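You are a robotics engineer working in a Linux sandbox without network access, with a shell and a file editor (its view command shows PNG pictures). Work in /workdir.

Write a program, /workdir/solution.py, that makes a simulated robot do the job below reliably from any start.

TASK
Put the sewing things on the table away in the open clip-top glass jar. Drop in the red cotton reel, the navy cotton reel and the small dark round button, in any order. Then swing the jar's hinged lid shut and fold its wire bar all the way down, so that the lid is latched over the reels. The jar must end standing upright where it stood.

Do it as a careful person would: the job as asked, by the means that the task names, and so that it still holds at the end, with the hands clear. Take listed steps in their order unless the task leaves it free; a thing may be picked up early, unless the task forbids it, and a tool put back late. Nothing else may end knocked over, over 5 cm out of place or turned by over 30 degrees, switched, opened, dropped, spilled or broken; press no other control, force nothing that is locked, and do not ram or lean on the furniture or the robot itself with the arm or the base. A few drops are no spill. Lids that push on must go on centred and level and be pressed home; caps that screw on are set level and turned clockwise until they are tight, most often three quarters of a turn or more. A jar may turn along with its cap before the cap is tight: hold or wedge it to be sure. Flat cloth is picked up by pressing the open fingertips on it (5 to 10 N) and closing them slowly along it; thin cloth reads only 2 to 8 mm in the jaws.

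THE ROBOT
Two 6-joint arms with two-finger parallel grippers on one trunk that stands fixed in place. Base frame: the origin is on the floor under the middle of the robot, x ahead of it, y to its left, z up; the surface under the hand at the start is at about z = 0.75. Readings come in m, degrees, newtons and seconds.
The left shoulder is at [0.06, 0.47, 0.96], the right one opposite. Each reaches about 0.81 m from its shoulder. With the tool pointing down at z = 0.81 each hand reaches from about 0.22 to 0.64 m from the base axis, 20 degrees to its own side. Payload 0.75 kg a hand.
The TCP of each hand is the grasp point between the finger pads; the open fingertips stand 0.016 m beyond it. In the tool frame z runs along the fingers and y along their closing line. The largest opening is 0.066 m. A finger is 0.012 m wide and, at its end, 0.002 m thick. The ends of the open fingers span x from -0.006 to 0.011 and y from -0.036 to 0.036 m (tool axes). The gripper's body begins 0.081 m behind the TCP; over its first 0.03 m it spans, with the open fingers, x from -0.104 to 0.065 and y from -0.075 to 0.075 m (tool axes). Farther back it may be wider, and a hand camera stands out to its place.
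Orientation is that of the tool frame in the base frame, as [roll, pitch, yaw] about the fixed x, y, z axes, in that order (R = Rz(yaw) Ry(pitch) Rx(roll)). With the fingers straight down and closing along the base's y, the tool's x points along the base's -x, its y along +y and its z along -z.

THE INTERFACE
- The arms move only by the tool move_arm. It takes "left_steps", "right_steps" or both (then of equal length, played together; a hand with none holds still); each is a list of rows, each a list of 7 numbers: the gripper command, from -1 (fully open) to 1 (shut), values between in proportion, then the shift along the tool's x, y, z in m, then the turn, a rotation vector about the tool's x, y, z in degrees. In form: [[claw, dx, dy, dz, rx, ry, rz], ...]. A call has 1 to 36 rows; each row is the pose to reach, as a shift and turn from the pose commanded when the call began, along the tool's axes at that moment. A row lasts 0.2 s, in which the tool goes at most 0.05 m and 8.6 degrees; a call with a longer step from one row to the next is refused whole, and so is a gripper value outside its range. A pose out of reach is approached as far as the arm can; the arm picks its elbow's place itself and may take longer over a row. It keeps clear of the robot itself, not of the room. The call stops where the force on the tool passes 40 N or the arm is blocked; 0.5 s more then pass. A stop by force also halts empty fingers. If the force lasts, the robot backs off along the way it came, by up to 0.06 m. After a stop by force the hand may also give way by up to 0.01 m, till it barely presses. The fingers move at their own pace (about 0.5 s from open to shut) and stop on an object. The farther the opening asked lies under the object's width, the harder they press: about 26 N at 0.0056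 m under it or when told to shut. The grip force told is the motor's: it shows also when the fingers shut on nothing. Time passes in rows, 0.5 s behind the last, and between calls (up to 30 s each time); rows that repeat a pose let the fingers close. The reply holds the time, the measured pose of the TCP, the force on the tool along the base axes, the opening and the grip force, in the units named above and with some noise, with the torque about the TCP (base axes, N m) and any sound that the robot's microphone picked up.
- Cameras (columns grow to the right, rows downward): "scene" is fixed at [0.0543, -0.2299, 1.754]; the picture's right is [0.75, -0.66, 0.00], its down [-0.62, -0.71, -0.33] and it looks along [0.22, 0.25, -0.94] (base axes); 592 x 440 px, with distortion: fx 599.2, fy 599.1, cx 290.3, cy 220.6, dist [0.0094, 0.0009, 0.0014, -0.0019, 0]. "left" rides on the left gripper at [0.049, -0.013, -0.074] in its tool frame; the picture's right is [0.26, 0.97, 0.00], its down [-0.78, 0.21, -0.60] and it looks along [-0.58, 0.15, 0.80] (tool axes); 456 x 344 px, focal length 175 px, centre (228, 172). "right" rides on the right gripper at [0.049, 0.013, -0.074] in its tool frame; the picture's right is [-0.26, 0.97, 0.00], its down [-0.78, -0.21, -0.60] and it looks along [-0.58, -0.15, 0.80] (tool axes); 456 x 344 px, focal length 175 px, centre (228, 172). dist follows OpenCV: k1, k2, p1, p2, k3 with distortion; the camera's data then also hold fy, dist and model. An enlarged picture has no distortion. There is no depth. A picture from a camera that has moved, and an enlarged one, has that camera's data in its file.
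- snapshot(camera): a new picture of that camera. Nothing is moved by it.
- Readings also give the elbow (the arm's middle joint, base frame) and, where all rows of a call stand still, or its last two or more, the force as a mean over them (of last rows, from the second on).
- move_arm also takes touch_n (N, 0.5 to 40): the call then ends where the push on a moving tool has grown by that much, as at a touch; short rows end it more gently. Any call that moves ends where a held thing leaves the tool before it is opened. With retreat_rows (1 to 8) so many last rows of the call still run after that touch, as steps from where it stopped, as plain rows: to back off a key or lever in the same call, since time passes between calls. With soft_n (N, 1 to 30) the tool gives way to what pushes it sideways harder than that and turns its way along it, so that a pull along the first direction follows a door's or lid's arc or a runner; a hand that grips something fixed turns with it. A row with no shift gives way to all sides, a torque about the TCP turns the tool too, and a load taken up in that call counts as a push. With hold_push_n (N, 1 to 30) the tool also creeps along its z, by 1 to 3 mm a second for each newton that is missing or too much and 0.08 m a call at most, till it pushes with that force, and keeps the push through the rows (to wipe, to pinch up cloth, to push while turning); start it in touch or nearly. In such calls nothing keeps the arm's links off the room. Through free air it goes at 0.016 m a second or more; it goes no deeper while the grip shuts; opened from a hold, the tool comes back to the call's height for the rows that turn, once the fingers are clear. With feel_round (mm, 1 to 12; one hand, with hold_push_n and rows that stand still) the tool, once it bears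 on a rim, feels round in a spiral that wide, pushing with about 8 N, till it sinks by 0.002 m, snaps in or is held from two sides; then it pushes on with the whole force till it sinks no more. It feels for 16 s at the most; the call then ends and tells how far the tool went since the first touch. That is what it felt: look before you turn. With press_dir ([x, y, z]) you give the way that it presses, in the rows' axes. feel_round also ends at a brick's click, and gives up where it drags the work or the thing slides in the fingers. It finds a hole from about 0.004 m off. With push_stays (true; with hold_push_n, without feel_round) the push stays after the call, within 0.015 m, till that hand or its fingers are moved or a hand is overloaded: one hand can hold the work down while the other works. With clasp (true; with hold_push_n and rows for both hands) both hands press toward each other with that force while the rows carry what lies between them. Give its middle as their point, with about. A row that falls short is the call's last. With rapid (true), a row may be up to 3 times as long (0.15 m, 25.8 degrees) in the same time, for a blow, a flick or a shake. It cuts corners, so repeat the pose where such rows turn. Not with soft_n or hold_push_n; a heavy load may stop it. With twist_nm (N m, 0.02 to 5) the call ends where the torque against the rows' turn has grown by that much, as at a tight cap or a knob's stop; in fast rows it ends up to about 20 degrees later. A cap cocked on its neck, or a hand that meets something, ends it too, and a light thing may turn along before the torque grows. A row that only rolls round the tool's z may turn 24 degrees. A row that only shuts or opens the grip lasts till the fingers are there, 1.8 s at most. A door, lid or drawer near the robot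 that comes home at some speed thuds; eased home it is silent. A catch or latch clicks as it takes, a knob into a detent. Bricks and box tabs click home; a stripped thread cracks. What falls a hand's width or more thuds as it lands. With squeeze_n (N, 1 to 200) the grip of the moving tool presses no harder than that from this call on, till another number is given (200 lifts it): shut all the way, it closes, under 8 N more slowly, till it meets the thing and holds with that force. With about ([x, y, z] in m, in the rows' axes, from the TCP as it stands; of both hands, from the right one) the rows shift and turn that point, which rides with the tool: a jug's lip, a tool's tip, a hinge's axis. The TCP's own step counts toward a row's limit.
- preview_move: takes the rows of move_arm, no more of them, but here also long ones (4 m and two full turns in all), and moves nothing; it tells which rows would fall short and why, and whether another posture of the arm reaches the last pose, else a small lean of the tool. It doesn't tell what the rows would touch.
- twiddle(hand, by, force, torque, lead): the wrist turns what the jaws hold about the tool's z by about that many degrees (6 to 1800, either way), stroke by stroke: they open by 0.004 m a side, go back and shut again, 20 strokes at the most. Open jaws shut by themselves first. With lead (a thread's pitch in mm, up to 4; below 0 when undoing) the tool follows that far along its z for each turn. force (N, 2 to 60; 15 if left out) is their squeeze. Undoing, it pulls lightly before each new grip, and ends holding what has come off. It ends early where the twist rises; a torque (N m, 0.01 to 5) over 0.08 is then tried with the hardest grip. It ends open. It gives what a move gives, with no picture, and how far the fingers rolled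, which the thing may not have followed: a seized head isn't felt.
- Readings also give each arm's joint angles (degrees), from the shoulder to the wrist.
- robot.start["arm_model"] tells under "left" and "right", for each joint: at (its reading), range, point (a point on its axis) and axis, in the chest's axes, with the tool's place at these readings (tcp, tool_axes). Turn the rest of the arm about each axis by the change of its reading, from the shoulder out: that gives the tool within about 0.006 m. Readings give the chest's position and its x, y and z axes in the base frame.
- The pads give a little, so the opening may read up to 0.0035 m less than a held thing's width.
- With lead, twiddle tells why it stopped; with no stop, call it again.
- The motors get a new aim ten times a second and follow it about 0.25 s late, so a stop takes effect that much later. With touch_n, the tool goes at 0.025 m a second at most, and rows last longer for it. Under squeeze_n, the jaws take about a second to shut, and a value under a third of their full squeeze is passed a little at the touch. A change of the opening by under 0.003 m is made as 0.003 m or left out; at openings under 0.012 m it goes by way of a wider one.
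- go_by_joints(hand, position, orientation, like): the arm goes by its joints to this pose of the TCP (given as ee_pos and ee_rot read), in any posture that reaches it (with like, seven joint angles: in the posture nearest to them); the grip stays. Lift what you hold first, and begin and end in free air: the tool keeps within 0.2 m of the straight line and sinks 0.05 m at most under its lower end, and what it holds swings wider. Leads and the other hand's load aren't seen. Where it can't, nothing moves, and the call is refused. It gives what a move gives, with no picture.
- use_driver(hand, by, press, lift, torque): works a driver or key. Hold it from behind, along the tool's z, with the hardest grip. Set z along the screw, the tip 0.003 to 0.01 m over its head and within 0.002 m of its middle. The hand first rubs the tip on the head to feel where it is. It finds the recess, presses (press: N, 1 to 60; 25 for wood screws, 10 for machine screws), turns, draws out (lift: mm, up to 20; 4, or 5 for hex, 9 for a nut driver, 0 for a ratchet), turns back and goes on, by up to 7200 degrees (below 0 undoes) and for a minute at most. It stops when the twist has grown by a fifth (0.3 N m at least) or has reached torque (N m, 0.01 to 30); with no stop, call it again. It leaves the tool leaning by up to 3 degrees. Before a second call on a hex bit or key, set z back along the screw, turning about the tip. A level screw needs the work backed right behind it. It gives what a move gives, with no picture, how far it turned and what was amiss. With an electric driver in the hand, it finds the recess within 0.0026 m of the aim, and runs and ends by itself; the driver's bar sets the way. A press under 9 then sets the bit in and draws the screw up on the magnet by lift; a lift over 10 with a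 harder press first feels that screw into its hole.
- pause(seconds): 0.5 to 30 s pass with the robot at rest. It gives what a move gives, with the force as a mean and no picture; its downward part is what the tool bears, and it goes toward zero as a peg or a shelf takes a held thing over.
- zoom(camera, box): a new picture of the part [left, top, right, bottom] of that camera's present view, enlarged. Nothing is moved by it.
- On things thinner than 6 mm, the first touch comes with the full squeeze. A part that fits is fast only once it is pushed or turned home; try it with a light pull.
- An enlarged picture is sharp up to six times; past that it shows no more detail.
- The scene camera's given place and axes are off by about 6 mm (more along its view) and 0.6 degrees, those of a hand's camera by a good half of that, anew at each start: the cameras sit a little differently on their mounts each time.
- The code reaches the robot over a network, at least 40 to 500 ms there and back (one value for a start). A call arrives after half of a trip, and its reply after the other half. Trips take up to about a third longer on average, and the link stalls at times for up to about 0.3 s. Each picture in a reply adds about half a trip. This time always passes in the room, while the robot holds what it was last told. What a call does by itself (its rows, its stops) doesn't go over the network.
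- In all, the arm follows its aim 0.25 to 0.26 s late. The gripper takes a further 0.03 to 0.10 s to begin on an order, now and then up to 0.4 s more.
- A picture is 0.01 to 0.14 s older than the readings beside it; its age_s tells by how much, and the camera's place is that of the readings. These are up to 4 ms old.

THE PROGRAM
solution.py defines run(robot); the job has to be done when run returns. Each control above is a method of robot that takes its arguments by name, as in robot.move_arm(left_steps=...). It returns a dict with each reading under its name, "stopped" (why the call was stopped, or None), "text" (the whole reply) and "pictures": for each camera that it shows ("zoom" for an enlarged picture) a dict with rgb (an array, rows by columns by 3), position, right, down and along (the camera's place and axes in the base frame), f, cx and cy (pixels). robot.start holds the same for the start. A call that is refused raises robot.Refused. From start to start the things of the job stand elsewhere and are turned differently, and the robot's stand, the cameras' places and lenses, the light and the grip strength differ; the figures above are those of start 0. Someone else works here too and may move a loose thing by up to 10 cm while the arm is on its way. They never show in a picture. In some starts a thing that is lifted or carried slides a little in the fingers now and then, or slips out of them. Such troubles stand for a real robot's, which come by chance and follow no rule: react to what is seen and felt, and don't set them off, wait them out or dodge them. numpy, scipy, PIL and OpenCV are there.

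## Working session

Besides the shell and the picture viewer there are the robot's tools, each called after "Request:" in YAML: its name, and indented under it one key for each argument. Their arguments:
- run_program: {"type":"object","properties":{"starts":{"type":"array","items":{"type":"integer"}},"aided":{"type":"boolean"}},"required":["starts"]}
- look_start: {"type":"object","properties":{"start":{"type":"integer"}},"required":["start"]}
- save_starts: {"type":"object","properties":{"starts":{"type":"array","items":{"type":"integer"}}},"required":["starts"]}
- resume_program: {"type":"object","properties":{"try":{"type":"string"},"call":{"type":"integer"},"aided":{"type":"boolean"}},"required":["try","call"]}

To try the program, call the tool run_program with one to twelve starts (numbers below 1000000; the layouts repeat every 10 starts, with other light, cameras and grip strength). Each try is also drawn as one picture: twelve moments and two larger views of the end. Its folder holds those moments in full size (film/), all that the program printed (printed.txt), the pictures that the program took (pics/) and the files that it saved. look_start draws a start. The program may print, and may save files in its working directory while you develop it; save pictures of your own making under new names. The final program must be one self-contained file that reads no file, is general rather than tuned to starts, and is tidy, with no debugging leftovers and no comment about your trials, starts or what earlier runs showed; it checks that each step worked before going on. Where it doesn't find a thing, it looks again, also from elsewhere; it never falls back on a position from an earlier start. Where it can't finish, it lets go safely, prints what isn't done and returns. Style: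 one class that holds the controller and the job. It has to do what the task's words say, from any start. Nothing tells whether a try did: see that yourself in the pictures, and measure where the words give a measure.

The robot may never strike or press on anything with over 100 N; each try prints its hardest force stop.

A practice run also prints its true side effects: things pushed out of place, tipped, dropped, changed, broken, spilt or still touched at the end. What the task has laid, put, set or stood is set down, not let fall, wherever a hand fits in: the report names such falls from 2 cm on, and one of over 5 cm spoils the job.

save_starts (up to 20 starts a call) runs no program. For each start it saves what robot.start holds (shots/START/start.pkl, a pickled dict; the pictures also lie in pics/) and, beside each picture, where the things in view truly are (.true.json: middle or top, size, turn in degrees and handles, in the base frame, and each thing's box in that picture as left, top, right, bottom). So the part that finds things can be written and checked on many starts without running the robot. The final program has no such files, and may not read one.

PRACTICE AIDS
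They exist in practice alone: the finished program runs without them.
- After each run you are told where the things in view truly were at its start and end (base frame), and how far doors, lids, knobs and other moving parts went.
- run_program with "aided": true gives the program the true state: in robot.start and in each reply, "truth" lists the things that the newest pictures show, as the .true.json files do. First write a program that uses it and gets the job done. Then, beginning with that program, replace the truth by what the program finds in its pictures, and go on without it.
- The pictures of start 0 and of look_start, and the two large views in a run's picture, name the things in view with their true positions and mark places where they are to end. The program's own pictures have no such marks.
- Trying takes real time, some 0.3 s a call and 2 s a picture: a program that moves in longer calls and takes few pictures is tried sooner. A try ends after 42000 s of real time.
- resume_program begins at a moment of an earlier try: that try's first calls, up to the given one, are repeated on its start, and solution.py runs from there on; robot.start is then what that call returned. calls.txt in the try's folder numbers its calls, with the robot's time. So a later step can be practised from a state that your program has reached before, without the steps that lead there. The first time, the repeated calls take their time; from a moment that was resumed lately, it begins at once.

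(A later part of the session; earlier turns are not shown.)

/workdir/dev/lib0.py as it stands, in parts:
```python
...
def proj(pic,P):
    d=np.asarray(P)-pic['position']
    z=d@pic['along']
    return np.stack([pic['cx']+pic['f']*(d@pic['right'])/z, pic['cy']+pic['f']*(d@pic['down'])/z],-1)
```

Request:
run_program:
  starts: [0,1,2,3,4,5,6,7,8,9]
  aided: true

```text
start 0: the program ran to its end; ended at 25 s after 20 calls; force stops 0; side effects: none; picture: runs/007_start0/film.png
truly, at the start (base frame, m): red cotton reel middle [0.404, 0.036, 0.767], turned 158.0 degrees; empty preserving jar middle [0.277, -0.022, 0.82], turned -139.0 degrees; navy cotton reel middle [0.412, -0.271, 0.767], turned -37.0 degrees; coat button middle [0.356, -0.221, 0.752], turned -113.0 degrees; empty preserving jar lid middle [0.328, -0.082, 0.932], turned to 115.0 degrees (shut 0.0, open 115.0); empty preserving jar clip middle [0.231, 0.032, 0.888], turned to 110.0 degrees (shut 0.0, open 110.0); coffee mill crank middle [0.6, 0.107, 0.944], turned to -0.0 degrees (shut 0.0, open 360.0); sponge middle [0.43, 0.25, 0.766]; hand coffee mill middle [0.6, 0.05, 0.833], turned 0.0 degrees
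truly, at the end (base frame, m): red cotton reel middle [0.404, 0.036, 0.767], turned 158.0 degrees; empty preserving jar middle [0.277, -0.022, 0.82], turned -139.0 degrees; navy cotton reel middle [0.412, -0.271, 0.767], turned -37.0 degrees; coat button middle [0.356, -0.221, 0.752], turned -113.0 degrees; empty preserving jar lid middle [0.328, -0.082, 0.932], turned to 115.0 degrees (shut 0.0, open 115.0); empty preserving jar clip middle [0.231, 0.032, 0.888], turned to 110.0 degrees (shut 0.0, open 110.0); sponge middle [0.43, 0.25, 0.766]
truly, parts that move: empty preserving jar lid turns from 0 (shut) to 115 (open) degrees: 115 at the start, 115 to 115 on the way, 115 at the end; empty preserving jar clip turns from 0 (shut) to 110 (open) degrees: 110 at the start, 110 to 110 on the way, 110 at the end; coffee mill crank turns from 0 (shut) to 360 (open) degrees: -0 at the start, -0 to -0 on the way, -0 at the end
move left [0.1963 0.161  1.06  ] err [-0.0042  0.0073  0.0002] [ 0.5 -0.6  0.7] F [-4.7, 11.1, -5.5] gap 0.066 None t 10.5
move left [0.2366 0.0695 1.02  ] err [-0.0033 -0.0012  0.001 ] [ 0.8  0.  -0.6] F [-6.5, 14.0, -5.0] gap 0.066 None t 12.5
move left [0.3  0.47 1.1 ] err [ 0.0007 -0.005  -0.0097] [-1.6  0.1 -0.5] F [-8.6, -0.5, -9.8] gap 0.066 None t 16.3
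move right [ 0.1898 -0.202   1.06  ] err [-0.0021 -0.0056  0.0003] [-0.6 -0.8 -0.4] F [-5.4, -12.7, -7.1] gap 0.066 None t 18.9
move right [ 0.2334 -0.112   1.02  ] err [-0.0024  0.0014  0.0008] [-0.5 -0.1  0.4] F [-6.1, -13.5, -5.5] gap 0.066 None t 20.9
move right [ 0.3  -0.47  1.1 ] err [-0.0006  0.0052 -0.0085] [1.4 0.1 0.5] F [-10.7, 0.0, -11.3] gap 0.066 None t 24.4

start 1: the program ran to its end; ended at 16 s after 20 calls; force stops 0; side effects: none; picture: runs/007_start1/film.png
truly, at the start (base frame, m): red cotton reel middle [0.451, 0.134, 0.767], turned 7.0 degrees; empty preserving jar middle [0.362, 0.001, 0.82], turned 36.0 degrees; navy cotton reel middle [0.441, -0.121, 0.767], turned -107.0 degrees; coat button middle [0.256, -0.166, 0.752], turned -126.0 degrees; empty preserving jar lid middle [0.316, 0.065, 0.932], turned to 115.0 degrees (shut 0.0, open 115.0); empty preserving jar clip middle [0.404, -0.056, 0.888], turned to 110.0 degrees (shut 0.0, open 110.0); coffee mill crank middle [0.65, 0.157, 0.944], turned to -0.0 degrees (shut 0.0, open 360.0); sponge middle [0.48, 0.3, 0.766]
truly, at the end (base frame, m): red cotton reel middle [0.451, 0.134, 0.767], turned 7.0 degrees; empty preserving jar middle [0.362, 0.001, 0.82], turned 36.0 degrees; navy cotton reel middle [0.441, -0.121, 0.767], turned -107.0 degrees; coat button middle [0.256, -0.166, 0.752], turned -126.0 degrees; empty preserving jar lid middle [0.316, 0.065, 0.932], turned to 115.0 degrees (shut 0.0, open 115.0); empty preserving jar clip middle [0.404, -0.056, 0.888], turned to 110.0 degrees (shut 0.0, open 110.0); sponge middle [0.48, 0.3, 0.766]
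truly, parts that move: empty preserving jar lid turns from 0 (shut) to 115 (open) degrees: 115 at the start, 115 to 115 on the way, 115 at the end; empty preserving jar clip turns from 0 (shut) to 110 (open) degrees: 110 at the start, 110 to 110 on the way, 110 at the end; coffee mill crank turns from 0 (shut) to 360 (open) degrees: -0 at the start, -0 to -0 on the way, -0 at the end
move left [0.2537 0.1692 1.06  ] err [-0.0009  0.0068  0.0024] [ 0.4 -0.7  0.8] F [-5.3, 10.4, -4.9] gap 0.066 None t 5.8
move left [0.3079 0.0851 1.02  ] err [-0.0006 -0.0003  0.0014] [ 0.6  0.  -0.4] F [-6.7, 13.1, -4.0] gap 0.066 None t 7.0
move left [0.3  0.47 1.1 ] err [ 0.0036 -0.0068 -0.0123] [-1.3  1.1 -0.7] F [0.6, -1.0, -7.6] gap 0.066 None t 9.9
move right [ 0.254  -0.1674  1.06  ] err [-0.003  -0.0071 -0.0007] [-1.  -0.4 -0.4] F [-6.2, -10.1, -4.9] gap 0.066 None t 12.1
move right [ 0.308  -0.0832  1.02  ] err [-0.0003  0.0016 -0.0004] [-0.6  0.2  0.6] F [-8.4, -12.4, -4.2] gap 0.066 None t 13.3
move right [ 0.3  -0.47  1.1 ] err [ 0.0016  0.0071 -0.011 ] [1.4 0.8 0.3] F [2.2, -0.3, -8.7] gap 0.066 None t 16.0

start 2: the program ran to its end; ended at 16 s after 20 calls; force stops 0; side effects: none; picture: runs/007_start2/film.png
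truly, at the start (base frame, m): red cotton reel middle [0.375, 0.072, 0.767], turned 37.0 degrees; empty preserving jar middle [0.41, -0.04, 0.82], turned 126.0 degrees; navy cotton reel middle [0.233, -0.171, 0.767], turned 139.0 degrees; coat button middle [0.41, -0.166, 0.752], turned 159.0 degrees; empty preserving jar lid middle [0.346, -0.087, 0.932], turned to 115.0 degrees (shut 0.0, open 115.0); empty preserving jar clip middle [0.467, 0.002, 0.888], turned to 110.0 degrees (shut 0.0, open 110.0); coffee mill crank middle [0.6, 0.107, 0.944], turned to -0.0 degrees (shut 0.0, open 360.0); sponge middle [0.43, 0.25, 0.766]; hand coffee mill middle [0.6, 0.05, 0.833], turned 0.0 degrees; coffee mill drawer middle [0.6, 0.025, 0.792], turned 0.0 degrees
truly, at the end (base frame, m): red cotton reel middle [0.375, 0.072, 0.767], turned 37.0 degrees; empty preserving jar middle [0.41, -0.04, 0.82], turned 126.0 degrees; navy cotton reel middle [0.233, -0.171, 0.767], turned 139.0 degrees; coat button middle [0.41, -0.166, 0.752], turned 159.0 degrees; empty preserving jar lid middle [0.346, -0.087, 0.932], turned to 115.0 degrees (shut 0.0, open 115.0); empty preserving jar clip middle [0.467, 0.002, 0.888], turned to 110.0 degrees (shut 0.0, open 110.0); sponge middle [0.43, 0.25, 0.766]
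truly, parts that move: empty preserving jar lid turns from 0 (shut) to 115 (open) degrees: 115 at the start, 115 to 115 on the way, 115 at the end; empty preserving jar clip turns from 0 (shut) to 110 (open) degrees: 110 at the start, 110 to 110 on the way, 110 at the end; coffee mill crank turns from 0 (shut) to 360 (open) degrees: -0 at the start, -0 to -0 on the way, -0 at the end
move left [0.2968 0.1249 1.06  ] err [ 0.0003  0.0044 -0.0022] [ 0.3 -0.5  0.6] F [-8.1, 13.2, -8.6] gap 0.0659 None t 5.9
move left [0.3534 0.0425 1.02  ] err [-0.0008  0.0002  0.002 ] [ 0.6 -0.  -0.1] F [-10.4, 14.3, -5.3] gap 0.0659 None t 7.3
move left [0.3  0.47 1.1 ] err [ 0.0054 -0.0035 -0.0112] [-1.2  0.8 -0.6] F [3.6, -0.3, -5.5] gap 0.0659 None t 10.2
move right [ 0.2837 -0.1951  1.06  ] err [-0.0035 -0.0088  0.0035] [-0.8 -0.8 -0.5] F [-7.2, -10.1, -5.4] gap 0.0659 None t 12.1
move right [ 0.3469 -0.1176  1.02  ] err [-0.0034  0.0025  0.0025] [-0.1 -0.   0.2] F [-9.0, -12.3, -5.0] gap 0.0659 None t 13.4
move right [ 0.3  -0.47  1.1 ] err [ 0.0051  0.0092 -0.0143] [0.9 1.  0.9] F [2.4, 1.0, -7.1] gap 0.0659 None t 16.1

start 3: the program ran to its end; ended at 23 s after 20 calls; force stops 0; side effects: none; picture: runs/007_start3/film.png
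truly, at the start (base frame, m): red cotton reel middle [0.488, 0.147, 0.767], turned -35.0 degrees; empty preserving jar middle [0.41, -0.008, 0.82], turned 76.0 degrees; navy cotton reel middle [0.586, -0.204, 0.767], turned -148.0 degrees; coat button middle [0.272, -0.028, 0.752], turned 87.0 degrees; empty preserving jar lid middle [0.334, 0.011, 0.932], turned to 115.0 degrees (shut 0.0, open 115.0); empty preserving jar clip middle [0.479, -0.025, 0.888], turned to 110.0 degrees (shut 0.0, open 110.0); sponge middle [0.53, 0.3, 0.766]
truly, at the end (base frame, m): red cotton reel middle [0.488, 0.147, 0.767], turned -35.0 degrees; empty preserving jar middle [0.41, -0.008, 0.82], turned 76.0 degrees; navy cotton reel middle [0.586, -0.204, 0.767], turned -148.0 degrees; coat button middle [0.272, -0.028, 0.752], turned 87.0 degrees; empty preserving jar lid middle [0.334, 0.011, 0.932], turned to 115.0 degrees (shut 0.0, open 115.0); empty preserving jar clip middle [0.479, -0.025, 0.888], turned to 110.0 degrees (shut 0.0, open 110.0); sponge middle [0.53, 0.3, 0.766]
truly, parts that move: empty preserving jar lid turns from 0 (shut) to 115 (open) degrees: 115 at the start, 115 to 115 on the way, 115 at the end; empty preserving jar clip turns from 0 (shut) to 110 (open) degrees: 110 at the start, 110 to 110 on the way, 110 at the end; coffee mill crank turns from 0 (shut) to 360 (open) degrees: -0 at the start, -0 to -0 on the way, -0 at the end
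move left [0.2918 0.1534 1.06  ] err [0.0002 0.005  0.0037] [ 0.5 -0.6  0.7] F [-9.3, 12.5, -9.6] gap 0.066 None t 9.3
move left [0.3509 0.0727 1.02  ] err [-0.0018  0.0007 -0.0005] [ 0.7  0.  -0.3] F [-10.8, 15.1, -6.3] gap 0.066 None t 11.2
move left [0.3  0.47 1.1 ] err [ 0.005  -0.0044 -0.0129] [-1.5  0.9 -0.5] F [4.1, -1.3, -3.2] gap 0.066 None t 14.7
move right [ 0.2892 -0.1674  1.06  ] err [-0.0026 -0.0042  0.0007] [-0.6 -0.5 -0.2] F [-8.9, -10.6, -8.4] gap 0.066 None t 17.2
move right [ 0.3496 -0.0877  1.02  ] err [-0.0022  0.0012 -0.0002] [-0.7  0.1  0.3] F [-12.0, -14.6, -5.9] gap 0.066 None t 19.2
move right [ 0.3  -0.47  1.1 ] err [ 0.0051  0.0036 -0.0122] [1.5 0.9 0.4] F [1.7, 0.8, -7.7] gap 0.066 None t 22.5

start 4: the program ran to its end; ended at 17 s after 20 calls; force stops 0; side effects: none; picture: runs/007_start4/film.png
truly, at the start (base frame, m): red cotton reel middle [0.213, 0.151, 0.767], turned 43.0 degrees; empty preserving jar middle [0.374, -0.011, 0.82], turned 54.0 degrees; navy cotton reel middle [0.409, -0.224, 0.767], turned 48.0 degrees; coat button middle [0.242, 0.067, 0.752], turned 150.0 degrees; empty preserving jar lid middle [0.31, 0.035, 0.932], turned to 115.0 degrees (shut 0.0, open 115.0); empty preserving jar clip middle [0.431, -0.052, 0.888], turned to 110.0 degrees (shut 0.0, open 110.0); coffee mill crank middle [0.6, 0.157, 0.944], turned to -0.0 degrees (shut 0.0, open 360.0); sponge middle [0.43, 0.3, 0.766]; hand coffee mill middle [0.6, 0.1, 0.833], turned 0.0 degrees; coffee mill drawer middle [0.6, 0.075, 0.792], turned 0.0 degrees
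truly, at the end (base frame, m): red cotton reel middle [0.213, 0.151, 0.767], turned 43.0 degrees; empty preserving jar middle [0.374, -0.011, 0.82], turned 54.0 degrees; navy cotton reel middle [0.409, -0.224, 0.767], turned 48.0 degrees; coat button middle [0.242, 0.067, 0.752], turned 150.0 degrees; empty preserving jar lid middle [0.31, 0.035, 0.932], turned to 115.0 degrees (shut 0.0, open 115.0); empty preserving jar clip middle [0.431, -0.052, 0.888], turned to 110.0 degrees (shut 0.0, open 110.0); sponge middle [0.43, 0.3, 0.766]; walnut middle [0.578, 0.312, 0.769], turned -120.0 degrees
truly, parts that move: empty preserving jar lid turns from 0 (shut) to 115 (open) degrees: 115 at the start, 115 to 115 on the way, 115 at the end; empty preserving jar clip turns from 0 (shut) to 110 (open) degrees: 110 at the start, 110 to 110 on the way, 110 at the end; coffee mill crank turns from 0 (shut) to 360 (open) degrees: -0 at the start, -0 to -0 on the way, -0 at the end
move left [0.2647 0.1565 1.06  ] err [-0.0038  0.002   0.0027] [ 0.4 -1.   0.6] F [-8.1, 11.9, -5.8] gap 0.0661 None t 6.3
move left [0.3193 0.0727 1.02  ] err [-0.0014 -0.002   0.0008] [ 0.6  0.3 -0.7] F [-10.3, 14.6, -5.0] gap 0.0661 None t 7.6
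move left [0.3  0.47 1.1 ] err [ 0.0013 -0.0019 -0.013 ] [-1.3  1.2  0.2] F [3.5, -0.3, -8.4] gap 0.0661 None t 10.7
move right [ 0.2611 -0.1761  1.06  ] err [-0.0029 -0.0029 -0.0008] [-0.5 -0.5 -0.2] F [-7.1, -10.6, -5.1] gap 0.0661 None t 12.8
move right [ 0.3175 -0.0935  1.02  ] err [-0.0015  0.0037  0.0023] [-0.4 -0.1  0.4] F [-6.3, -6.9, -1.8] gap 0.0661 None t 14.2
move right [ 0.3  -0.47  1.1 ] err [ 0.0036  0.0036 -0.013 ] [1.1 1.3 0.3] F [2.4, -0.2, -7.5] gap 0.0661 None t 17.0

start 5: the program ran to its end; ended at 28 s after 20 calls; force stops 0; side effects: none; picture: runs/007_start5/film.png
truly, at the start (base frame, m): red cotton reel middle [0.295, 0.155, 0.767], turned -57.0 degrees; empty preserving jar middle [0.416, 0.146, 0.82], turned 7.0 degrees; navy cotton reel middle [0.295, -0.146, 0.767], turned -115.0 degrees; coat button middle [0.279, 0.046, 0.752], turned -102.0 degrees; empty preserving jar lid middle [0.406, 0.224, 0.932], turned to 115.0 degrees (shut 0.0, open 115.0); empty preserving jar clip middle [0.425, 0.076, 0.888], turned to 110.0 degrees (shut 0.0, open 110.0); coffee mill crank middle [0.6, 0.157, 0.944], turned to -0.0 degrees (shut 0.0, open 360.0); sponge middle [0.43, 0.3, 0.766]; walnut middle [0.578, 0.312, 0.769], turned -120.0 degrees; walnut middle [0.6, 0.275, 0.769], turned 0.0 degrees; hand coffee mill middle [0.6, 0.1, 0.833], turned 0.0 degrees; walnut dish middle [0.6, 0.3, 0.768], turned -90.0 degrees; coffee mill drawer middle [0.6, 0.075, 0.792], turned 0.0 degrees
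truly, at the end (base frame, m): red cotton reel middle [0.295, 0.155, 0.767], turned -57.0 degrees; empty preserving jar middle [0.416, 0.146, 0.82], turned 7.0 degrees; navy cotton reel middle [0.295, -0.146, 0.767], turned -115.0 degrees; coat button middle [0.279, 0.046, 0.752], turned -102.0 degrees; empty preserving jar lid middle [0.406, 0.224, 0.932], turned to 115.0 degrees (shut 0.0, open 115.0); empty preserving jar clip middle [0.425, 0.076, 0.888], turned to 110.0 degrees (shut 0.0, open 110.0); sponge middle [0.43, 0.3, 0.766]
truly, parts that move: empty preserving jar lid turns from 0 (shut) to 115 (open) degrees: 115 at the start, 115 to 115 on the way, 115 at the end; empty preserving jar clip turns from 0 (shut) to 110 (open) degrees: 110 at the start, 110 to 110 on the way, 110 at the end; coffee mill crank turns from 0 (shut) to 360 (open) degrees: -0 at the start, -0 to -0 on the way, -0 at the end
move left [0.2681 0.2806 1.06  ] err [-0.0046  0.0052  0.0014] [ 0.4 -0.6  0.4] F [-7.8, 7.0, -6.1] gap 0.066 None t 11.5
move left [0.342  0.2133 1.02  ] err [-0.0024 -0.0024 -0.0006] [ 0.5  0.4 -0.5] F [-10.0, 9.2, -5.3] gap 0.066 None t 13.9
move left [0.3  0.47 1.1 ] err [ 0.0052 -0.0046 -0.0098] [-1.2  0.7 -0.5] F [1.2, -0.5, -8.3] gap 0.066 None t 17.0
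move right [ 0.3159 -0.0272  1.06  ] err [-0.0008 -0.0007  0.0012] [-0.4 -0.9 -0.2] F [-13.6, -24.3, -13.7] gap 0.066 None t 20.5
move right [0.366  0.0594 1.02  ] err [-0.003   0.0014  0.0044] [-0.3 -0.1  0.3] F [-0.1, 1.6, 4.3] gap 0.066 None t 23.0
move right [ 0.3  -0.47  1.1 ] err [ 0.0026  0.0019 -0.0145] [1.  1.5 0.2] F [1.6, 1.3, -9.5] gap 0.066 None t 27.5

start 6: the program ran to its end; ended at 18 s after 20 calls; force stops 0; side effects: none; picture: runs/007_start6/film.png
truly, at the start (base frame, m): red cotton reel middle [0.308, 0.298, 0.767], turned 30.0 degrees; empty preserving jar middle [0.315, 0.174, 0.82], turned 144.0 degrees; navy cotton reel middle [0.314, -0.084, 0.767], turned -171.0 degrees; coat button middle [0.308, 0.051, 0.752], turned 39.0 degrees; empty preserving jar lid middle [0.269, 0.11, 0.932], turned to 115.0 degrees (shut 0.0, open 115.0); empty preserving jar clip middle [0.356, 0.232, 0.888], turned to 110.0 degrees (shut 0.0, open 110.0); coffee mill crank middle [0.6, 0.207, 0.944], turned to -0.0 degrees (shut 0.0, open 360.0); sponge middle [0.43, 0.35, 0.766]; walnut middle [0.578, 0.362, 0.769], turned -120.0 degrees; walnut middle [0.6, 0.325, 0.769], turned 0.0 degrees; walnut dish middle [0.6, 0.35, 0.768], turned -90.0 degrees; walnut middle [0.622, 0.363, 0.769], turned 120.0 degrees
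truly, at the end (base frame, m): red cotton reel middle [0.308, 0.298, 0.767], turned 30.0 degrees; empty preserving jar middle [0.315, 0.174, 0.82], turned 144.0 degrees; navy cotton reel middle [0.314, -0.084, 0.767], turned -171.0 degrees; coat button middle [0.308, 0.051, 0.752], turned 39.0 degrees; empty preserving jar lid middle [0.269, 0.11, 0.932], turned to 115.0 degrees (shut 0.0, open 115.0); empty preserving jar clip middle [0.356, 0.232, 0.888], turned to 110.0 degrees (shut 0.0, open 110.0); sponge middle [0.43, 0.35, 0.766]; coffee mill crank middle [0.6, 0.207, 0.944], turned to -0.0 degrees (shut 0.0, open 360.0); walnut middle [0.578, 0.362, 0.769], turned -120.0 degrees
truly, parts that move: empty preserving jar lid turns from 0 (shut) to 115 (open) degrees: 115 at the start, 115 to 115 on the way, 115 at the end; empty preserving jar clip turns from 0 (shut) to 110 (open) degrees: 110 at the start, 110 to 110 on the way, 110 at the end; coffee mill crank turns from 0 (shut) to 360 (open) degrees: -0 at the start, -0 to -0 on the way, -0 at the end
move left [0.1845 0.3255 1.06  ] err [-0.0015  0.0016 -0.0002] [ 0.4 -1.1  0.4] F [2.9, -3.2, 8.1] gap 0.066 None t 5.3
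move left [0.2497 0.2498 1.02  ] err [-0.0049  0.0025 -0.0043] [ 0.6  0.2 -0.3] F [-9.5, 9.5, -4.6] gap 0.066 None t 7.0
move left [0.3  0.47 1.1 ] err [ 0.0005 -0.0031 -0.004 ] [-0.9 -0.2 -0.4] F [-10.5, -0.8, -10.8] gap 0.066 None t 9.3
move right [ 0.2414 -0.012   1.06  ] err [ 0.0006 -0.0022 -0.0002] [-0.4 -1.  -0.7] F [-8.3, -21.7, -9.9] gap 0.066 None t 12.3
move right [0.2782 0.081  1.02  ] err [-0.0035  0.0009  0.0042] [-0.3  0.1  0.6] F [0.1, 0.2, 5.0] gap 0.066 None t 14.0
move right [ 0.3  -0.47  1.1 ] err [ 0.0001  0.0024 -0.0103] [1.  0.3 0.3] F [-3.9, 1.2, -8.5] gap 0.066 None t 17.7

start 7: the program ran to its end; ended at 17 s after 20 calls; force stops 0; side effects: none; picture: runs/007_start7/film.png
truly, at the start (base frame, m): red cotton reel middle [0.31, 0.339, 0.767], turned 39.0 degrees; empty preserving jar middle [0.415, 0.153, 0.82], turned -154.0 degrees; navy cotton reel middle [0.355, -0.216, 0.767], turned 8.0 degrees; coat button middle [0.275, 0.137, 0.752], turned 100.0 degrees; empty preserving jar lid middle [0.449, 0.082, 0.932], turned to 115.0 degrees (shut 0.0, open 115.0); empty preserving jar clip middle [0.384, 0.217, 0.888], turned to 110.0 degrees (shut 0.0, open 110.0); coffee mill crank middle [0.6, 0.207, 0.944], turned to -0.0 degrees (shut 0.0, open 360.0); sponge middle [0.43, 0.35, 0.766]
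truly, at the end (base frame, m): red cotton reel middle [0.31, 0.339, 0.767], turned 39.0 degrees; empty preserving jar middle [0.415, 0.153, 0.82], turned -154.0 degrees; navy cotton reel middle [0.355, -0.216, 0.767], turned 8.0 degrees; coat button middle [0.275, 0.137, 0.752], turned 100.0 degrees; empty preserving jar lid middle [0.449, 0.082, 0.932], turned to 115.0 degrees (shut 0.0, open 115.0); empty preserving jar clip middle [0.384, 0.217, 0.888], turned to 110.0 degrees (shut 0.0, open 110.0); sponge middle [0.43, 0.35, 0.766]; coffee mill crank middle [0.6, 0.207, 0.944], turned to -0.0 degrees (shut 0.0, open 360.0); walnut middle [0.578, 0.362, 0.769], turned -120.0 degrees
truly, parts that move: empty preserving jar lid turns from 0 (shut) to 115 (open) degrees: 115 at the start, 115 to 115 on the way, 115 at the end; empty preserving jar clip turns from 0 (shut) to 110 (open) degrees: 110 at the start, 110 to 110 on the way, 110 at the end; coffee mill crank turns from 0 (shut) to 360 (open) degrees: -0 at the start, -0 to -0 on the way, -0 at the end
move left [0.2658 0.2862 1.06  ] err [-0.0027  0.0062  0.0004] [ 0.2 -0.8  0.9] F [-6.9, 5.3, -4.6] gap 0.066 None t 4.7
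move left [0.3404 0.2196 1.02  ] err [-0.0016 -0.0008  0.0007] [ 0.3  0.1 -0.3] F [-8.9, 7.4, -3.4] gap 0.066 None t 6.1
move left [0.3  0.47 1.1 ] err [ 0.0065 -0.0063 -0.0094] [-1.1  0.7 -0.6] F [2.4, -0.7, -8.4] gap 0.066 None t 8.5
move right [ 0.316  -0.0208  1.06  ] err [-0.0001 -0.0047 -0.0018] [-1.4 -0.4 -0.4] F [-9.1, -15.6, -7.4] gap 0.066 None t 11.5
move right [0.3655 0.0661 1.02  ] err [-0.002   0.0037  0.0028] [ 0.3 -0.5  0.2] F [-15.1, -27.4, -11.9] gap 0.066 None t 12.9
move right [ 0.3  -0.47  1.1 ] err [ 0.0032  0.0033 -0.0128] [1.4 1.3 0.5] F [4.5, 1.2, -6.3] gap 0.066 None t 16.5

start 8: the program ran to its end; ended at 21 s after 20 calls; force stops 0; side effects: none; picture: runs/007_start8/film.png
truly, at the start (base frame, m): red cotton reel middle [0.351, 0.202, 0.767], turned 69.0 degrees; empty preserving jar middle [0.322, 0.044, 0.82], turned -30.0 degrees; navy cotton reel middle [0.379, -0.145, 0.767], turned -4.0 degrees; coat button middle [0.443, -0.07, 0.752], turned 55.0 degrees; empty preserving jar lid middle [0.361, 0.113, 0.932], turned to 115.0 degrees (shut 0.0, open 115.0); empty preserving jar clip middle [0.287, -0.018, 0.888], turned to 110.0 degrees (shut 0.0, open 110.0); coffee mill crank middle [0.6, 0.157, 0.944], turned to -0.0 degrees (shut 0.0, open 360.0); sponge middle [0.43, 0.3, 0.766]; hand coffee mill middle [0.6, 0.1, 0.833], turned 0.0 degrees; coffee mill drawer middle [0.6, 0.075, 0.792], turned 0.0 degrees
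truly, at the end (base frame, m): red cotton reel middle [0.351, 0.202, 0.767], turned 69.0 degrees; empty preserving jar middle [0.322, 0.044, 0.82], turned -30.0 degrees; navy cotton reel middle [0.379, -0.145, 0.767], turned -4.0 degrees; coat button middle [0.443, -0.07, 0.752], turned 55.0 degrees; empty preserving jar lid middle [0.361, 0.113, 0.932], turned to 115.0 degrees (shut 0.0, open 115.0); empty preserving jar clip middle [0.287, -0.018, 0.888], turned to 110.0 degrees (shut 0.0, open 110.0); sponge middle [0.43, 0.3, 0.766]
truly, parts that move: empty preserving jar lid turns from 0 (shut) to 115 (open) degrees: 115 at the start, 115 to 115 on the way, 115 at the end; empty preserving jar clip turns from 0 (shut) to 110 (open) degrees: 110 at the start, 110 to 110 on the way, 110 at the end; coffee mill crank turns from 0 (shut) to 360 (open) degrees: -0 at the start, -0 to -0 on the way, -0 at the end
move left [0.2172 0.2144 1.06  ] err [-0.0028  0.0041  0.0012] [ 0.7 -0.4  0.6] F [-5.6, 9.6, -6.6] gap 0.0661 None t 8.2
move left [0.2696 0.1292 1.02  ] err [-0.0052 -0.0015  0.0003] [ 0.4  0.  -0.6] F [-7.1, 11.0, -3.9] gap 0.0661 None t 10.0
move left [0.3  0.47 1.1 ] err [ 0.0024 -0.0028 -0.0081] [-1.3  0.5 -0.4] F [-5.0, -0.7, -9.5] gap 0.0661 None t 13.0
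move right [ 0.2312 -0.1342  1.06  ] err [-0.0033 -0.0024 -0.0007] [-0.7 -0.9 -0.3] F [-6.4, -13.4, -9.1] gap 0.0661 None t 15.5
move right [ 0.2766 -0.0451  1.02  ] err [-0.003  -0.0008  0.0005] [-0.6  0.2  0.5] F [-8.3, -15.8, -5.1] gap 0.0661 None t 17.2
move right [ 0.3  -0.47  1.1 ] err [ 0.0028  0.0035 -0.012 ] [1.4 0.5 0.4] F [-7.1, 1.0, -9.8] gap 0.0661 None t 20.5

start 9: the program ran to its end; ended at 16 s after 20 calls; force stops 0; side effects: none; picture: runs/007_start9/film.png
truly, at the start (base frame, m): red cotton reel middle [0.328, 0.115, 0.767], turned -136.0 degrees; empty preserving jar middle [0.407, -0.004, 0.82], turned -81.0 degrees; navy cotton reel middle [0.503, -0.084, 0.767], turned -106.0 degrees; coat button middle [0.459, -0.153, 0.752], turned -11.0 degrees; empty preserving jar lid middle [0.485, 0.008, 0.932], turned to 115.0 degrees (shut 0.0, open 115.0); empty preserving jar clip middle [0.337, -0.015, 0.888], turned to 110.0 degrees (shut 0.0, open 110.0); coffee mill crank middle [0.65, 0.157, 0.944], turned to -0.0 degrees (shut 0.0, open 360.0); sponge middle [0.48, 0.3, 0.766]
truly, at the end (base frame, m): red cotton reel middle [0.328, 0.115, 0.767], turned -136.0 degrees; empty preserving jar middle [0.407, -0.004, 0.82], turned -81.0 degrees; navy cotton reel middle [0.503, -0.084, 0.767], turned -106.0 degrees; coat button middle [0.459, -0.153, 0.752], turned -11.0 degrees; empty preserving jar lid middle [0.485, 0.008, 0.932], turned to 115.0 degrees (shut 0.0, open 115.0); empty preserving jar clip middle [0.337, -0.015, 0.888], turned to 110.0 degrees (shut 0.0, open 110.0); sponge middle [0.48, 0.3, 0.766]
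truly, parts that move: empty preserving jar lid turns from 0 (shut) to 115 (open) degrees: 115 at the start, 115 to 115 on the way, 115 at the end; empty preserving jar clip turns from 0 (shut) to 110 (open) degrees: 110 at the start, 110 to 110 on the way, 110 at the end; coffee mill crank turns from 0 (shut) to 360 (open) degrees: -0 at the start, -0 to -0 on the way, -0 at the end
move left [0.2889 0.1574 1.06  ] err [-0.0039  0.0063  0.0024] [ 0.3 -0.9  0.5] F [-8.1, 10.6, -7.1] gap 0.066 None t 5.7
move left [0.3479 0.0767 1.02  ] err [-0.0028 -0.0007  0.0001] [ 0.8  0.4 -0.6] F [-10.5, 14.1, -5.9] gap 0.066 None t 6.9
move left [0.3  0.47 1.1 ] err [ 0.0031 -0.0043 -0.0134] [-1.4  1.1 -0.5] F [2.9, -0.1, -8.7] gap 0.066 None t 9.8
move right [ 0.2876 -0.1644  1.06  ] err [-0.0046 -0.0034  0.0031] [-0.6 -1.  -0. ] F [-8.5, -13.1, -8.5] gap 0.066 None t 12.0
move right [ 0.3473 -0.0842  1.02  ] err [-0.0013  0.0017 -0.0002] [-0.5  0.1  0.3] F [-12.2, -14.9, -5.9] gap 0.066 None t 13.2
move right [ 0.3  -0.47  1.1 ] err [ 0.0037  0.0046 -0.0137] [1.4 1.2 0.5] F [1.4, 0.2, -8.7] gap 0.066 None t 15.9
```

```bash
cd /workdir
cat > dev/t3.py <<'EOF'
exec(open('dev/lib0.py').read())
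ims=[];its=[]
for i in range(10):
    D=pickle.load(open(f'runs/007_start{i}/data.pkl','rb'))
    ims.append(cv2.resize(D['close']['empty preserving jar']['rgb'],(370,278),interpolation=cv2.INTER_AREA))
    col=[]
    for n in ('red cotton reel','navy cotton reel','coat button'):
        z=D['close'][n]; u=proj(z,D['truth'][n]['centre'])
        col.append(cv2.resize(cv2.getRectSubPix(z['rgb'],(260,260),tuple(u)),(148,148),interpolation=cv2.INTER_AREA))
    its.append(np.vstack(col))
ims+= [ims[0]*0]*2
cv2.imwrite('tmp/a.png',np.vstack([np.hstack(ims[k:k+4]) for k in (0,4,8)]+[np.hstack(its)])[...,::-1])
EOF
python3 dev/t3.py
```

```text
(no output)
```

View /workdir/tmp/a.png

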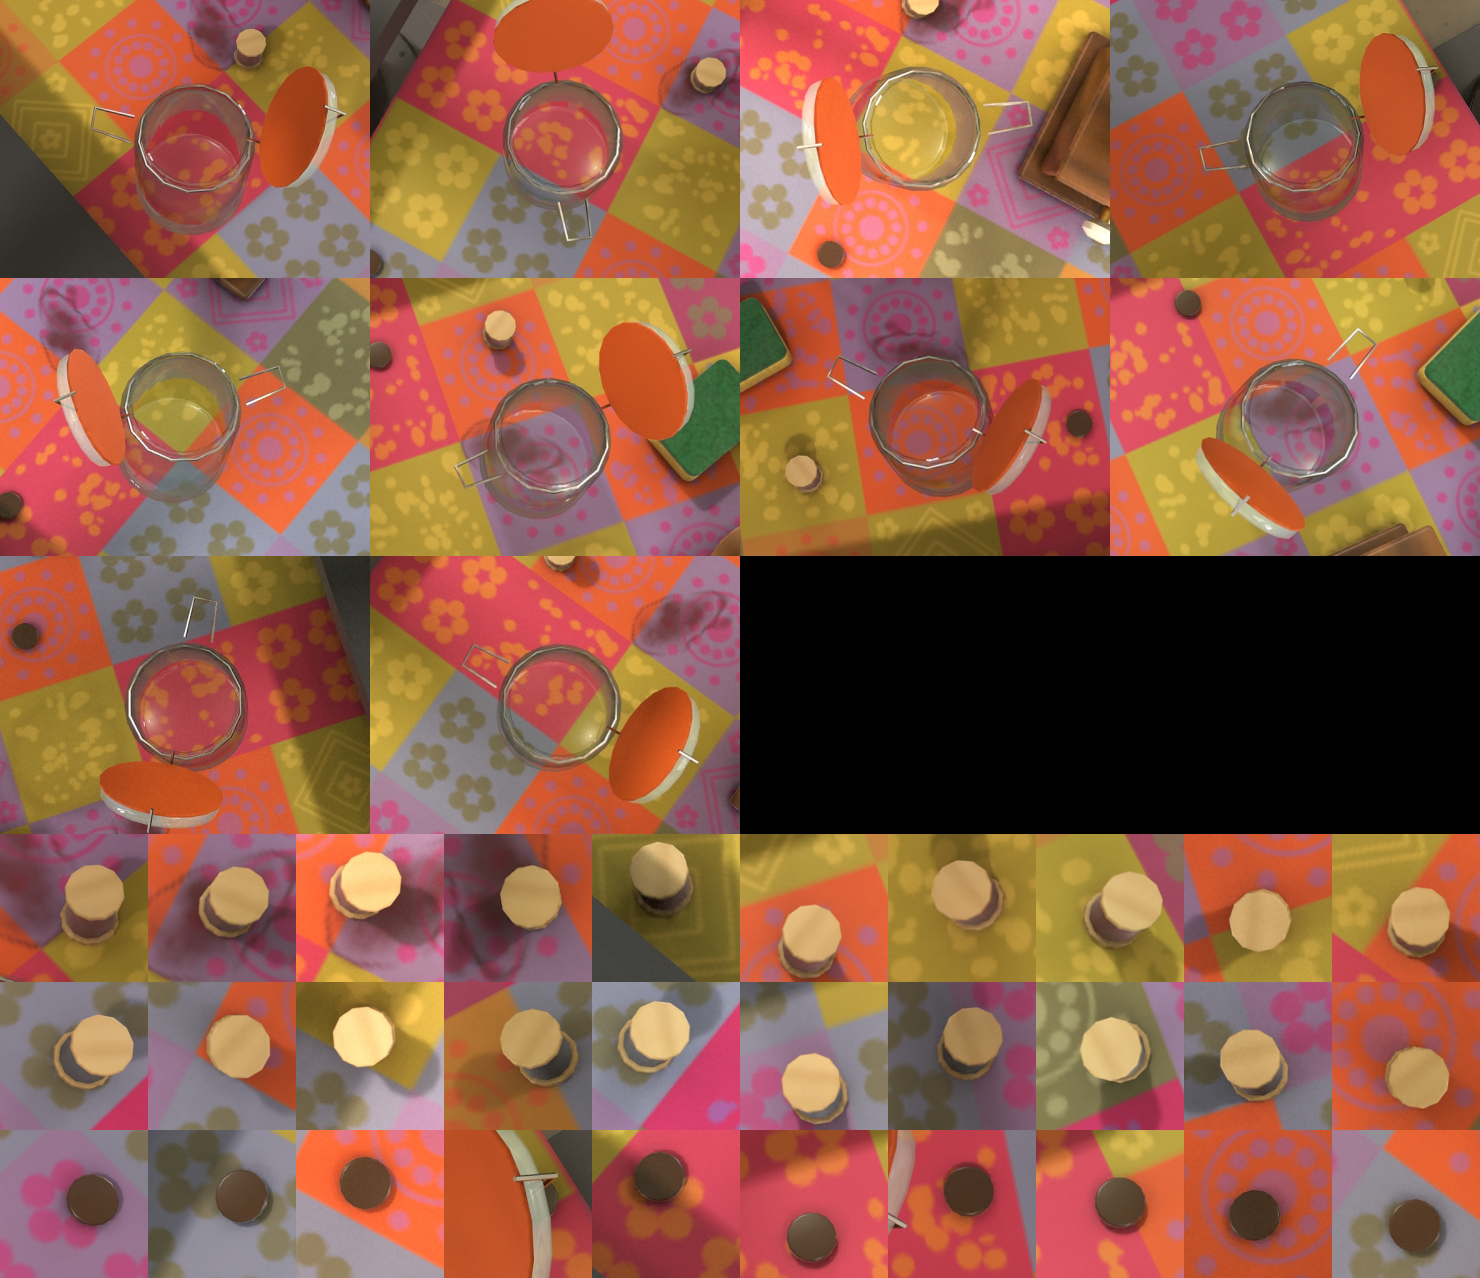

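```bash
cd /workdir; cat > dev/vis.py <<'EOF'
TABLE = 0.75
class View:
    def __init__(self, pic):
        self.rgb = np.ascontiguousarray(pic["rgb"])
        self.p = np.array(pic["position"], float)
        self.R = Rot.from_matrix(np.c_[pic["right"], pic["down"], pic["along"]]).as_matrix()
        self.f, self.c = float(pic["f"]), np.array([pic["cx"], pic["cy"]], float)
        self.size = np.array(self.rgb.shape[1::-1])
        self.mask = np.full(self.rgb.shape[:2], 255, np.uint8)
    def project(self, P):
        d = (np.asarray(P) - self.p) @ self.R
        return self.c + self.f * d[..., :2] / np.maximum(d[..., 2:], 1e-3)
    def on_level(self, uv, z):
        uv = np.asarray(uv, float)
        d = np.concatenate([(uv - self.c) / self.f, np.ones(uv.shape[:-1] + (1,))], -1) @ self.R.T
        return self.p + d * (z - self.p[2]) / d[..., 2:]
    def sample(self, P):
        uv = self.project(P).astype(np.float32)
        rgb = cv2.remap(self.rgb, uv[..., 0], uv[..., 1], cv2.INTER_LINEAR)
        return rgb, cv2.remap(self.mask, uv[..., 0], uv[..., 1], cv2.INTER_LINEAR) > 250

def level_grid(lo, hi, res, z):
    x, y = np.meshgrid(np.arange(lo[0], hi[0], res), np.arange(lo[1], hi[1], res), indexing="ij")
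    return np.dstack([x, y, np.full_like(x, z)])

def mosaic(views, P):
    rgb = np.zeros(P.shape[:2] + (3,), np.uint8); seen = np.zeros(P.shape[:2], bool)
    for v in views:
        c, ok = v.sample(P); ok &= ~seen
        rgb[ok] = c[ok]; seen |= ok
    return rgb, seen

LO, HI = np.array([0.10, -0.48]), np.array([0.82, 0.48])
class Cloth:
    def __init__(self, views):
        self.P = level_grid(LO, HI, 0.001, TABLE)
        self.rgb, self.seen = mosaic(views, self.P)
    @staticmethod
    def pattern(rgb, k):
        lab = cv2.cvtColor(rgb, cv2.COLOR_RGB2LAB).astype(np.float32)
        lab[..., 0] *= 0.5
        return cv2.resize(lab[:lab.shape[0] // k * k, :lab.shape[1] // k * k], None, fx=1 / k, fy=1 / k, interpolation=cv2.INTER_AREA)
    def matches(self, v, k, half, reach):
        rgb, ok = v.sample(self.P)
        height = v.p[2] - TABLE
        ok &= np.linalg.norm(self.P - v.p, axis=2) < 2.6 * height
        ok &= self.seen
        a, b = self.pattern(rgb, k), self.pattern(self.rgb, k)
        ok = ok[::k, ::k]
        pts, uvs = [], []
        for i in range(half, a.shape[0] - half, half):
            for j in range(half, a.shape[1] - half, half):
                box = np.s_[i - half:i + half + 1, j - half:j + half + 1]
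                if not ok[i, j] or not ok[box].all() or a[box].std((0, 1)).sum() < 5:
                    continue
                i0, j0 = max(0, i - half - reach), max(0, j - half - reach)
                s = cv2.matchTemplate(b[i0:i + half + reach + 1, j0:j + half + reach + 1], a[box], cv2.TM_CCOEFF_NORMED)
                m, n = np.unravel_index(s.argmax(), s.shape)
                if s[m, n] < 0.7 or not (0 < m < s.shape[0] - 1 and 0 < n < s.shape[1] - 1):
                    continue
                w = s[m - 1:m + 2, n - 1:n + 2]
                g = np.array([w[2, 1] - w[0, 1], w[1, 2] - w[1, 0]]) / 2
                xy = (w[2, 2] + w[0, 0] - w[0, 2] - w[2, 0]) / 4
                H = np.array([[w[2, 1] + w[0, 1] - 2 * w[1, 1], xy], [xy, w[1, 2] + w[1, 0] - 2 * w[1, 1]]])
                ev = np.linalg.eigvalsh(H)
                if ev[1] > 0.12 * ev[0]:
                    continue
                at = np.array([i0 + half + m, j0 + half + n]) - np.clip(np.linalg.solve(H, g), -1, 1)
                pts.append(np.r_[LO + (at * k + (k - 1) / 2) * 0.001, TABLE])
                uvs.append(v.project(np.r_[LO + (np.array([i, j]) * k + (k - 1) / 2) * 0.001, TABLE]))
        return np.array(pts), np.array(uvs)
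    def locate(self, v, verbose=False):
        p0, R0 = v.p.copy(), v.R.copy()
        x = np.zeros(6)
        height = p0[2] - TABLE
        def place(x):
            v.p, v.R = p0 + x[:3], Rot.from_rotvec(x[3:]).as_matrix() @ R0
        big = int(np.clip(height * 40, 7, 11))
        for k, half, reach, tol in ((3, big, int(8 + 50 * height), 0.008), (2, big, 7, 0.003), (1, big + 6, 4, 0.0012)):
            pts, uvs = self.matches(v, k, half, reach)
            if len(pts) < 8:
                place(np.zeros(6)); return None
            def miss(x):
                place(x); return (v.on_level(uvs, TABLE) - pts)[:, :2] / tol
            for widen in (4, 1):
                x = least_squares(lambda x: np.r_[miss(x).ravel() / widen, x[:3] / 0.05, x[3:] / 0.3], x, loss="cauchy", f_scale=0.5, x_scale=[.01] * 3 + [.05] * 3).x
            e = np.linalg.norm(miss(x), axis=1); good = e < 1
            if verbose: print('   ', k, len(pts), good.sum(), round(np.median(e) * tol * 1000, 2), end=';')
        if good.sum() < 10 or good.mean() < 0.5:
            place(np.zeros(6)); return None
        return int(good.sum())
EOF
cat > dev/t4.py <<'EOF'
exec(open('dev/lib0.py').read()); from scipy.optimize import least_squares; exec(open('dev/vis.py').read())
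for i in range(10):
    D=pickle.load(open(f'runs/007_start{i}/data.pkl','rb'))
    C=Cloth([View(t) for t in D['tiles']])
    for h,pic,(p,R) in D['hand']:
        v=View(pic); v.mask[cv2.dilate((v.rgb.max(2)<45).astype(np.uint8),np.ones((5,5)))>0]=0
        p0,R0=v.p.copy(),v.R.copy(); t=time.time()
        n=C.locate(v,i<1)
        dR=v.R@R0.T; tcp=v.p+dR@(p-p0)
        print(i,h,n,'dtcp',((tcp-p)*1000).round(1),'rot',Rot.from_matrix(dR).as_rotvec(degrees=True).round(1),'tool',(R.T@Rot.from_matrix(dR).as_rotvec(degrees=True)).round(1),round(time.time()-t,1))
EOF
python3 dev/t4.py
```

```text
    3 173 163 0.76;    2 376 327 0.55;    1 542 443 0.45;0 left 443 dtcp [11.  -5.7 -3.1] rot [-0.1  1.7 -1.2] tool [1.6 0.6 1.2] 1.9
    3 79 74 0.69;    2 213 200 0.39;    1 342 301 0.38;0 left 301 dtcp [12.1 -5.5 -2.3] rot [-0.   1.4 -1.1] tool [1.5 0.5 0.9] 1.1
    3 110 107 0.71;    2 299 281 0.42;    1 465 399 0.32;0 right 399 dtcp [ 8.8 -2.6 -0. ] rot [ 0.4 -1.4 -1.7] tool [ 1.1 -1.   1.8] 1.4
    3 107 99 0.65;    2 285 271 0.26;    1 457 415 0.22;0 right 415 dtcp [ 7.7 -2.8  0.4] rot [ 0.6 -1.1 -1.6] tool [ 1.  -1.   1.4] 1.2
1 left 303 dtcp [7.3 8.  1. ] rot [ 1.5 -0.3  0.1] tool [-1.1  1.1 -0. ] 1.2
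1 left 214 dtcp [5.4 8.7 0.1] rot [ 1.7 -0.4 -0.2] tool [-1.2  1.2  0.4] 1.0
1 right 233 dtcp [-4.  17.8 -0.7] rot [ 4.1 -0.3  2.2] tool [-2.  -3.6 -2.2] 1.0
1 right 210 dtcp [-5.7 16.1  2.9] rot [ 3.8 -0.7  2.2] tool [-1.8 -3.5 -1.9] 1.0
2 left 306 dtcp [-5.9  7.2 -1.1] rot [ 0.9 -2.5 -1.7] tool [-2.5 -0.7  1.7] 1.0
2 left 204 dtcp [-6.9  5.7 -2.3] rot [ 1.  -2.6 -1.8] tool [-2.4 -0.6  2.2] 0.8
2 right 282 dtcp [-7.8  6.2  2.5] rot [0.5 1.2 3.3] tool [-1.2  0.4 -3.4] 1.4
2 right 264 dtcp [-8.2  6.6  2.6] rot [0.1 0.7 3.3] tool [-1.2  0.4 -3.2] 1.1
3 left 346 dtcp [-7.8  8.1  0.1] rot [0.3 2.5 1.1] tool [ 1.8  1.8 -1.1] 1.6
3 left 304 dtcp [-8.1  9.  -0.9] rot [0.3 2.6 1.2] tool [ 1.7  1.7 -1.5] 1.3
3 right 274 dtcp [-9.2  3.9 -4.3] rot [-1.2 -3.6 -0.6] tool [ 3.5 -1.2  0.6] 1.3
3 right 317 dtcp [-10.9   4.   -4.5] rot [-1.1 -3.3 -0.4] tool [ 3.3 -1.2 -0.1] 1.2
4 left 469 dtcp [14.8 17.9  1.5] rot [ 0.3  1.  -3. ] tool [0.7 0.8 3. ] 1.8
4 left 326 dtcp [13.3 18.6  1.9] rot [ 0.5  0.6 -3.2] tool [0.8 0.8 3.1] 1.4
4 right 307 dtcp [ 2.3 18.5 -7.6] rot [ 3.3  1.5 -2.3] tool [-3.1 -1.8  2.3] 1.7
4 right 313 dtcp [ 4.7 17.2 -5.7] rot [ 3.1  1.6 -2.2] tool [-2.7 -1.7  2.7] 1.3
5 left 188 dtcp [ 13.8 -10.4   6.7] rot [ 1.3 -3.6  2.3] tool [-3.3 -1.8 -2.3] 1.4
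5 left 179 dtcp [ 9.7 -9.3  6.9] rot [ 0.8 -3.2  1.7] tool [-3.  -1.7 -1.2] 1.2
5 right 350 dtcp [15.7 -8.6 -1.4] rot [ 0.7  2.6 -0. ] tool [-2.6  0.7  0. ] 1.1
5 right 153 dtcp [ 15.6 -10.2  -1.4] rot [ 0.9  2.6 -0.3] tool [-2.4  0.5  1.5] 0.7
6 left 310 dtcp [12.   5.9  4.2] rot [ 3.5 -1.5  0.1] tool [-3.5  1.7 -0. ] 2.0
6 left 314 dtcp [10.7  5.7  1.8] rot [ 3.4 -1.4 -0.6] tool [-3.1  1.7  1.1] 1.8
6 right 499 dtcp [ 4.2 -7.8  7.4] rot [-1.3  0.6 -0.5] tool [-0.   1.5  0.5] 1.8
6 right 204 dtcp [ 3.9 -9.7  4.3] rot [-1.3  0.7 -0.2] tool [-0.1  1.5  0.3] 1.2
7 left 279 dtcp [ 6.8  3.4 -3. ] rot [ 0.8 -1.5 -2.2] tool [-1.6 -0.7  2.2] 1.0
7 left 214 dtcp [ 6.4  0.8 -2.7] rot [ 0.8 -1.6 -2.5] tool [-1.3 -0.6  2.7] 0.8
7 right 302 dtcp [-3.7  2.3  0.9] rot [ 4.3  4.6 -3.2] tool [-4.3 -1.3  5.4] 1.0
7 right 195 dtcp [-0.5  0.5  1.4] rot [ 4.2  4.6 -2.4] tool [-4.5 -1.4  4.8] 0.9
8 left 315 dtcp [ 4.1  5.8 -0.4] rot [-0.1 -1.9 -1.7] tool [-1.6 -1.1  1.6] 2.0
8 left 277 dtcp [ 3.9  5.1 -0.8] rot [-0.1 -2.2 -1.9] tool [-1.5 -1.2  2.2] 1.7
8 right 535 dtcp [ 6.4 -6.9  5.1] rot [-1.2  1.1  3.5] tool [-0.4  1.5 -3.5] 1.8
8 right 417 dtcp [ 5.8 -7.4  3. ] rot [-1.4  0.5  3.4] tool [-0.4  1.5 -3.4] 1.3
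9 left 368 dtcp [ 3.6 -3.5  5.1] rot [-2.1  1.5 -0.5] tool [ 2.5 -0.8  0.4] 1.5
9 left 296 dtcp [ 4.5 -3.2  5.2] rot [-2.   1.3 -0.4] tool [ 2.3 -0.9  0. ] 1.1
9 right 341 dtcp [ 2.8 -7.3  1.8] rot [ 3.1  6.3 -0.4] tool [-6.9  1.3  0.3] 1.8
9 right 318 dtcp [ 7.2 -7.6  2. ] rot [ 3.   6.  -0.6] tool [-6.4  1.1  1.7] 1.5
```

```bash
cd /workdir
cat > dev/t5.py <<'EOF'
exec(open('dev/lib0.py').read()); exec(open('dev/vis.py').read())
rows=[]
for hand in ('left','right'):
  ims=[]
  for i in (0,1,3,7):
    D=pickle.load(open(f'runs/007_start{i}/data.pkl','rb'))
    h,pic,(p,R)=[x for x in D['hand'] if x[0]==hand][1]
    v=View(pic); print(i,h,(R.T@(v.p-p)).round(4),v.f,v.c, (R.T@v.R)[:,2].round(3))
    im=cv2.resize((255*(v.rgb/255.)**0.7).astype(np.uint8),None,fx=3,fy=3,interpolation=cv2.INTER_CUBIC)
    for sy in (-1,1):
        for x in (-0.003,0.007):
            u=v.project(p+R@[x,sy*0.033,0.016])*3+1; cv2.circle(im,tuple(u.round().astype(int)),3,(0,255,0),-1)
    ims.append(im[270:600,330:1050] if i else im[270:600,330:1050])
  rows.append(np.vstack(ims))
cv2.imwrite('tmp/a.png',np.hstack(rows)[...,::-1])
EOF
python3 dev/t5.py
```

```text
0 left [ 0.0485 -0.0134 -0.0729] 175.4 [228. 172.] [-0.578  0.151  0.802]
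1 left [ 0.049  -0.0135 -0.0734] 175.4 [228. 172.] [-0.579  0.151  0.801]
3 left [ 0.0468 -0.0118 -0.0725] 175.4 [228. 172.] [-0.579  0.151  0.801]
7 left [ 0.0461 -0.0135 -0.0735] 175.4 [228. 172.] [-0.578  0.154  0.801]
0 right [ 0.0465  0.0135 -0.0732] 175.4 [228. 172.] [-0.578 -0.152  0.802]
1 right [ 0.0476  0.0139 -0.0736] 175.4 [228. 172.] [-0.577 -0.153  0.802]
3 right [ 0.0469  0.0114 -0.0733] 175.4 [228. 172.] [-0.579 -0.151  0.801]
7 right [ 0.0488  0.0125 -0.0742] 175.4 [228. 172.] [-0.577 -0.152  0.803]
```

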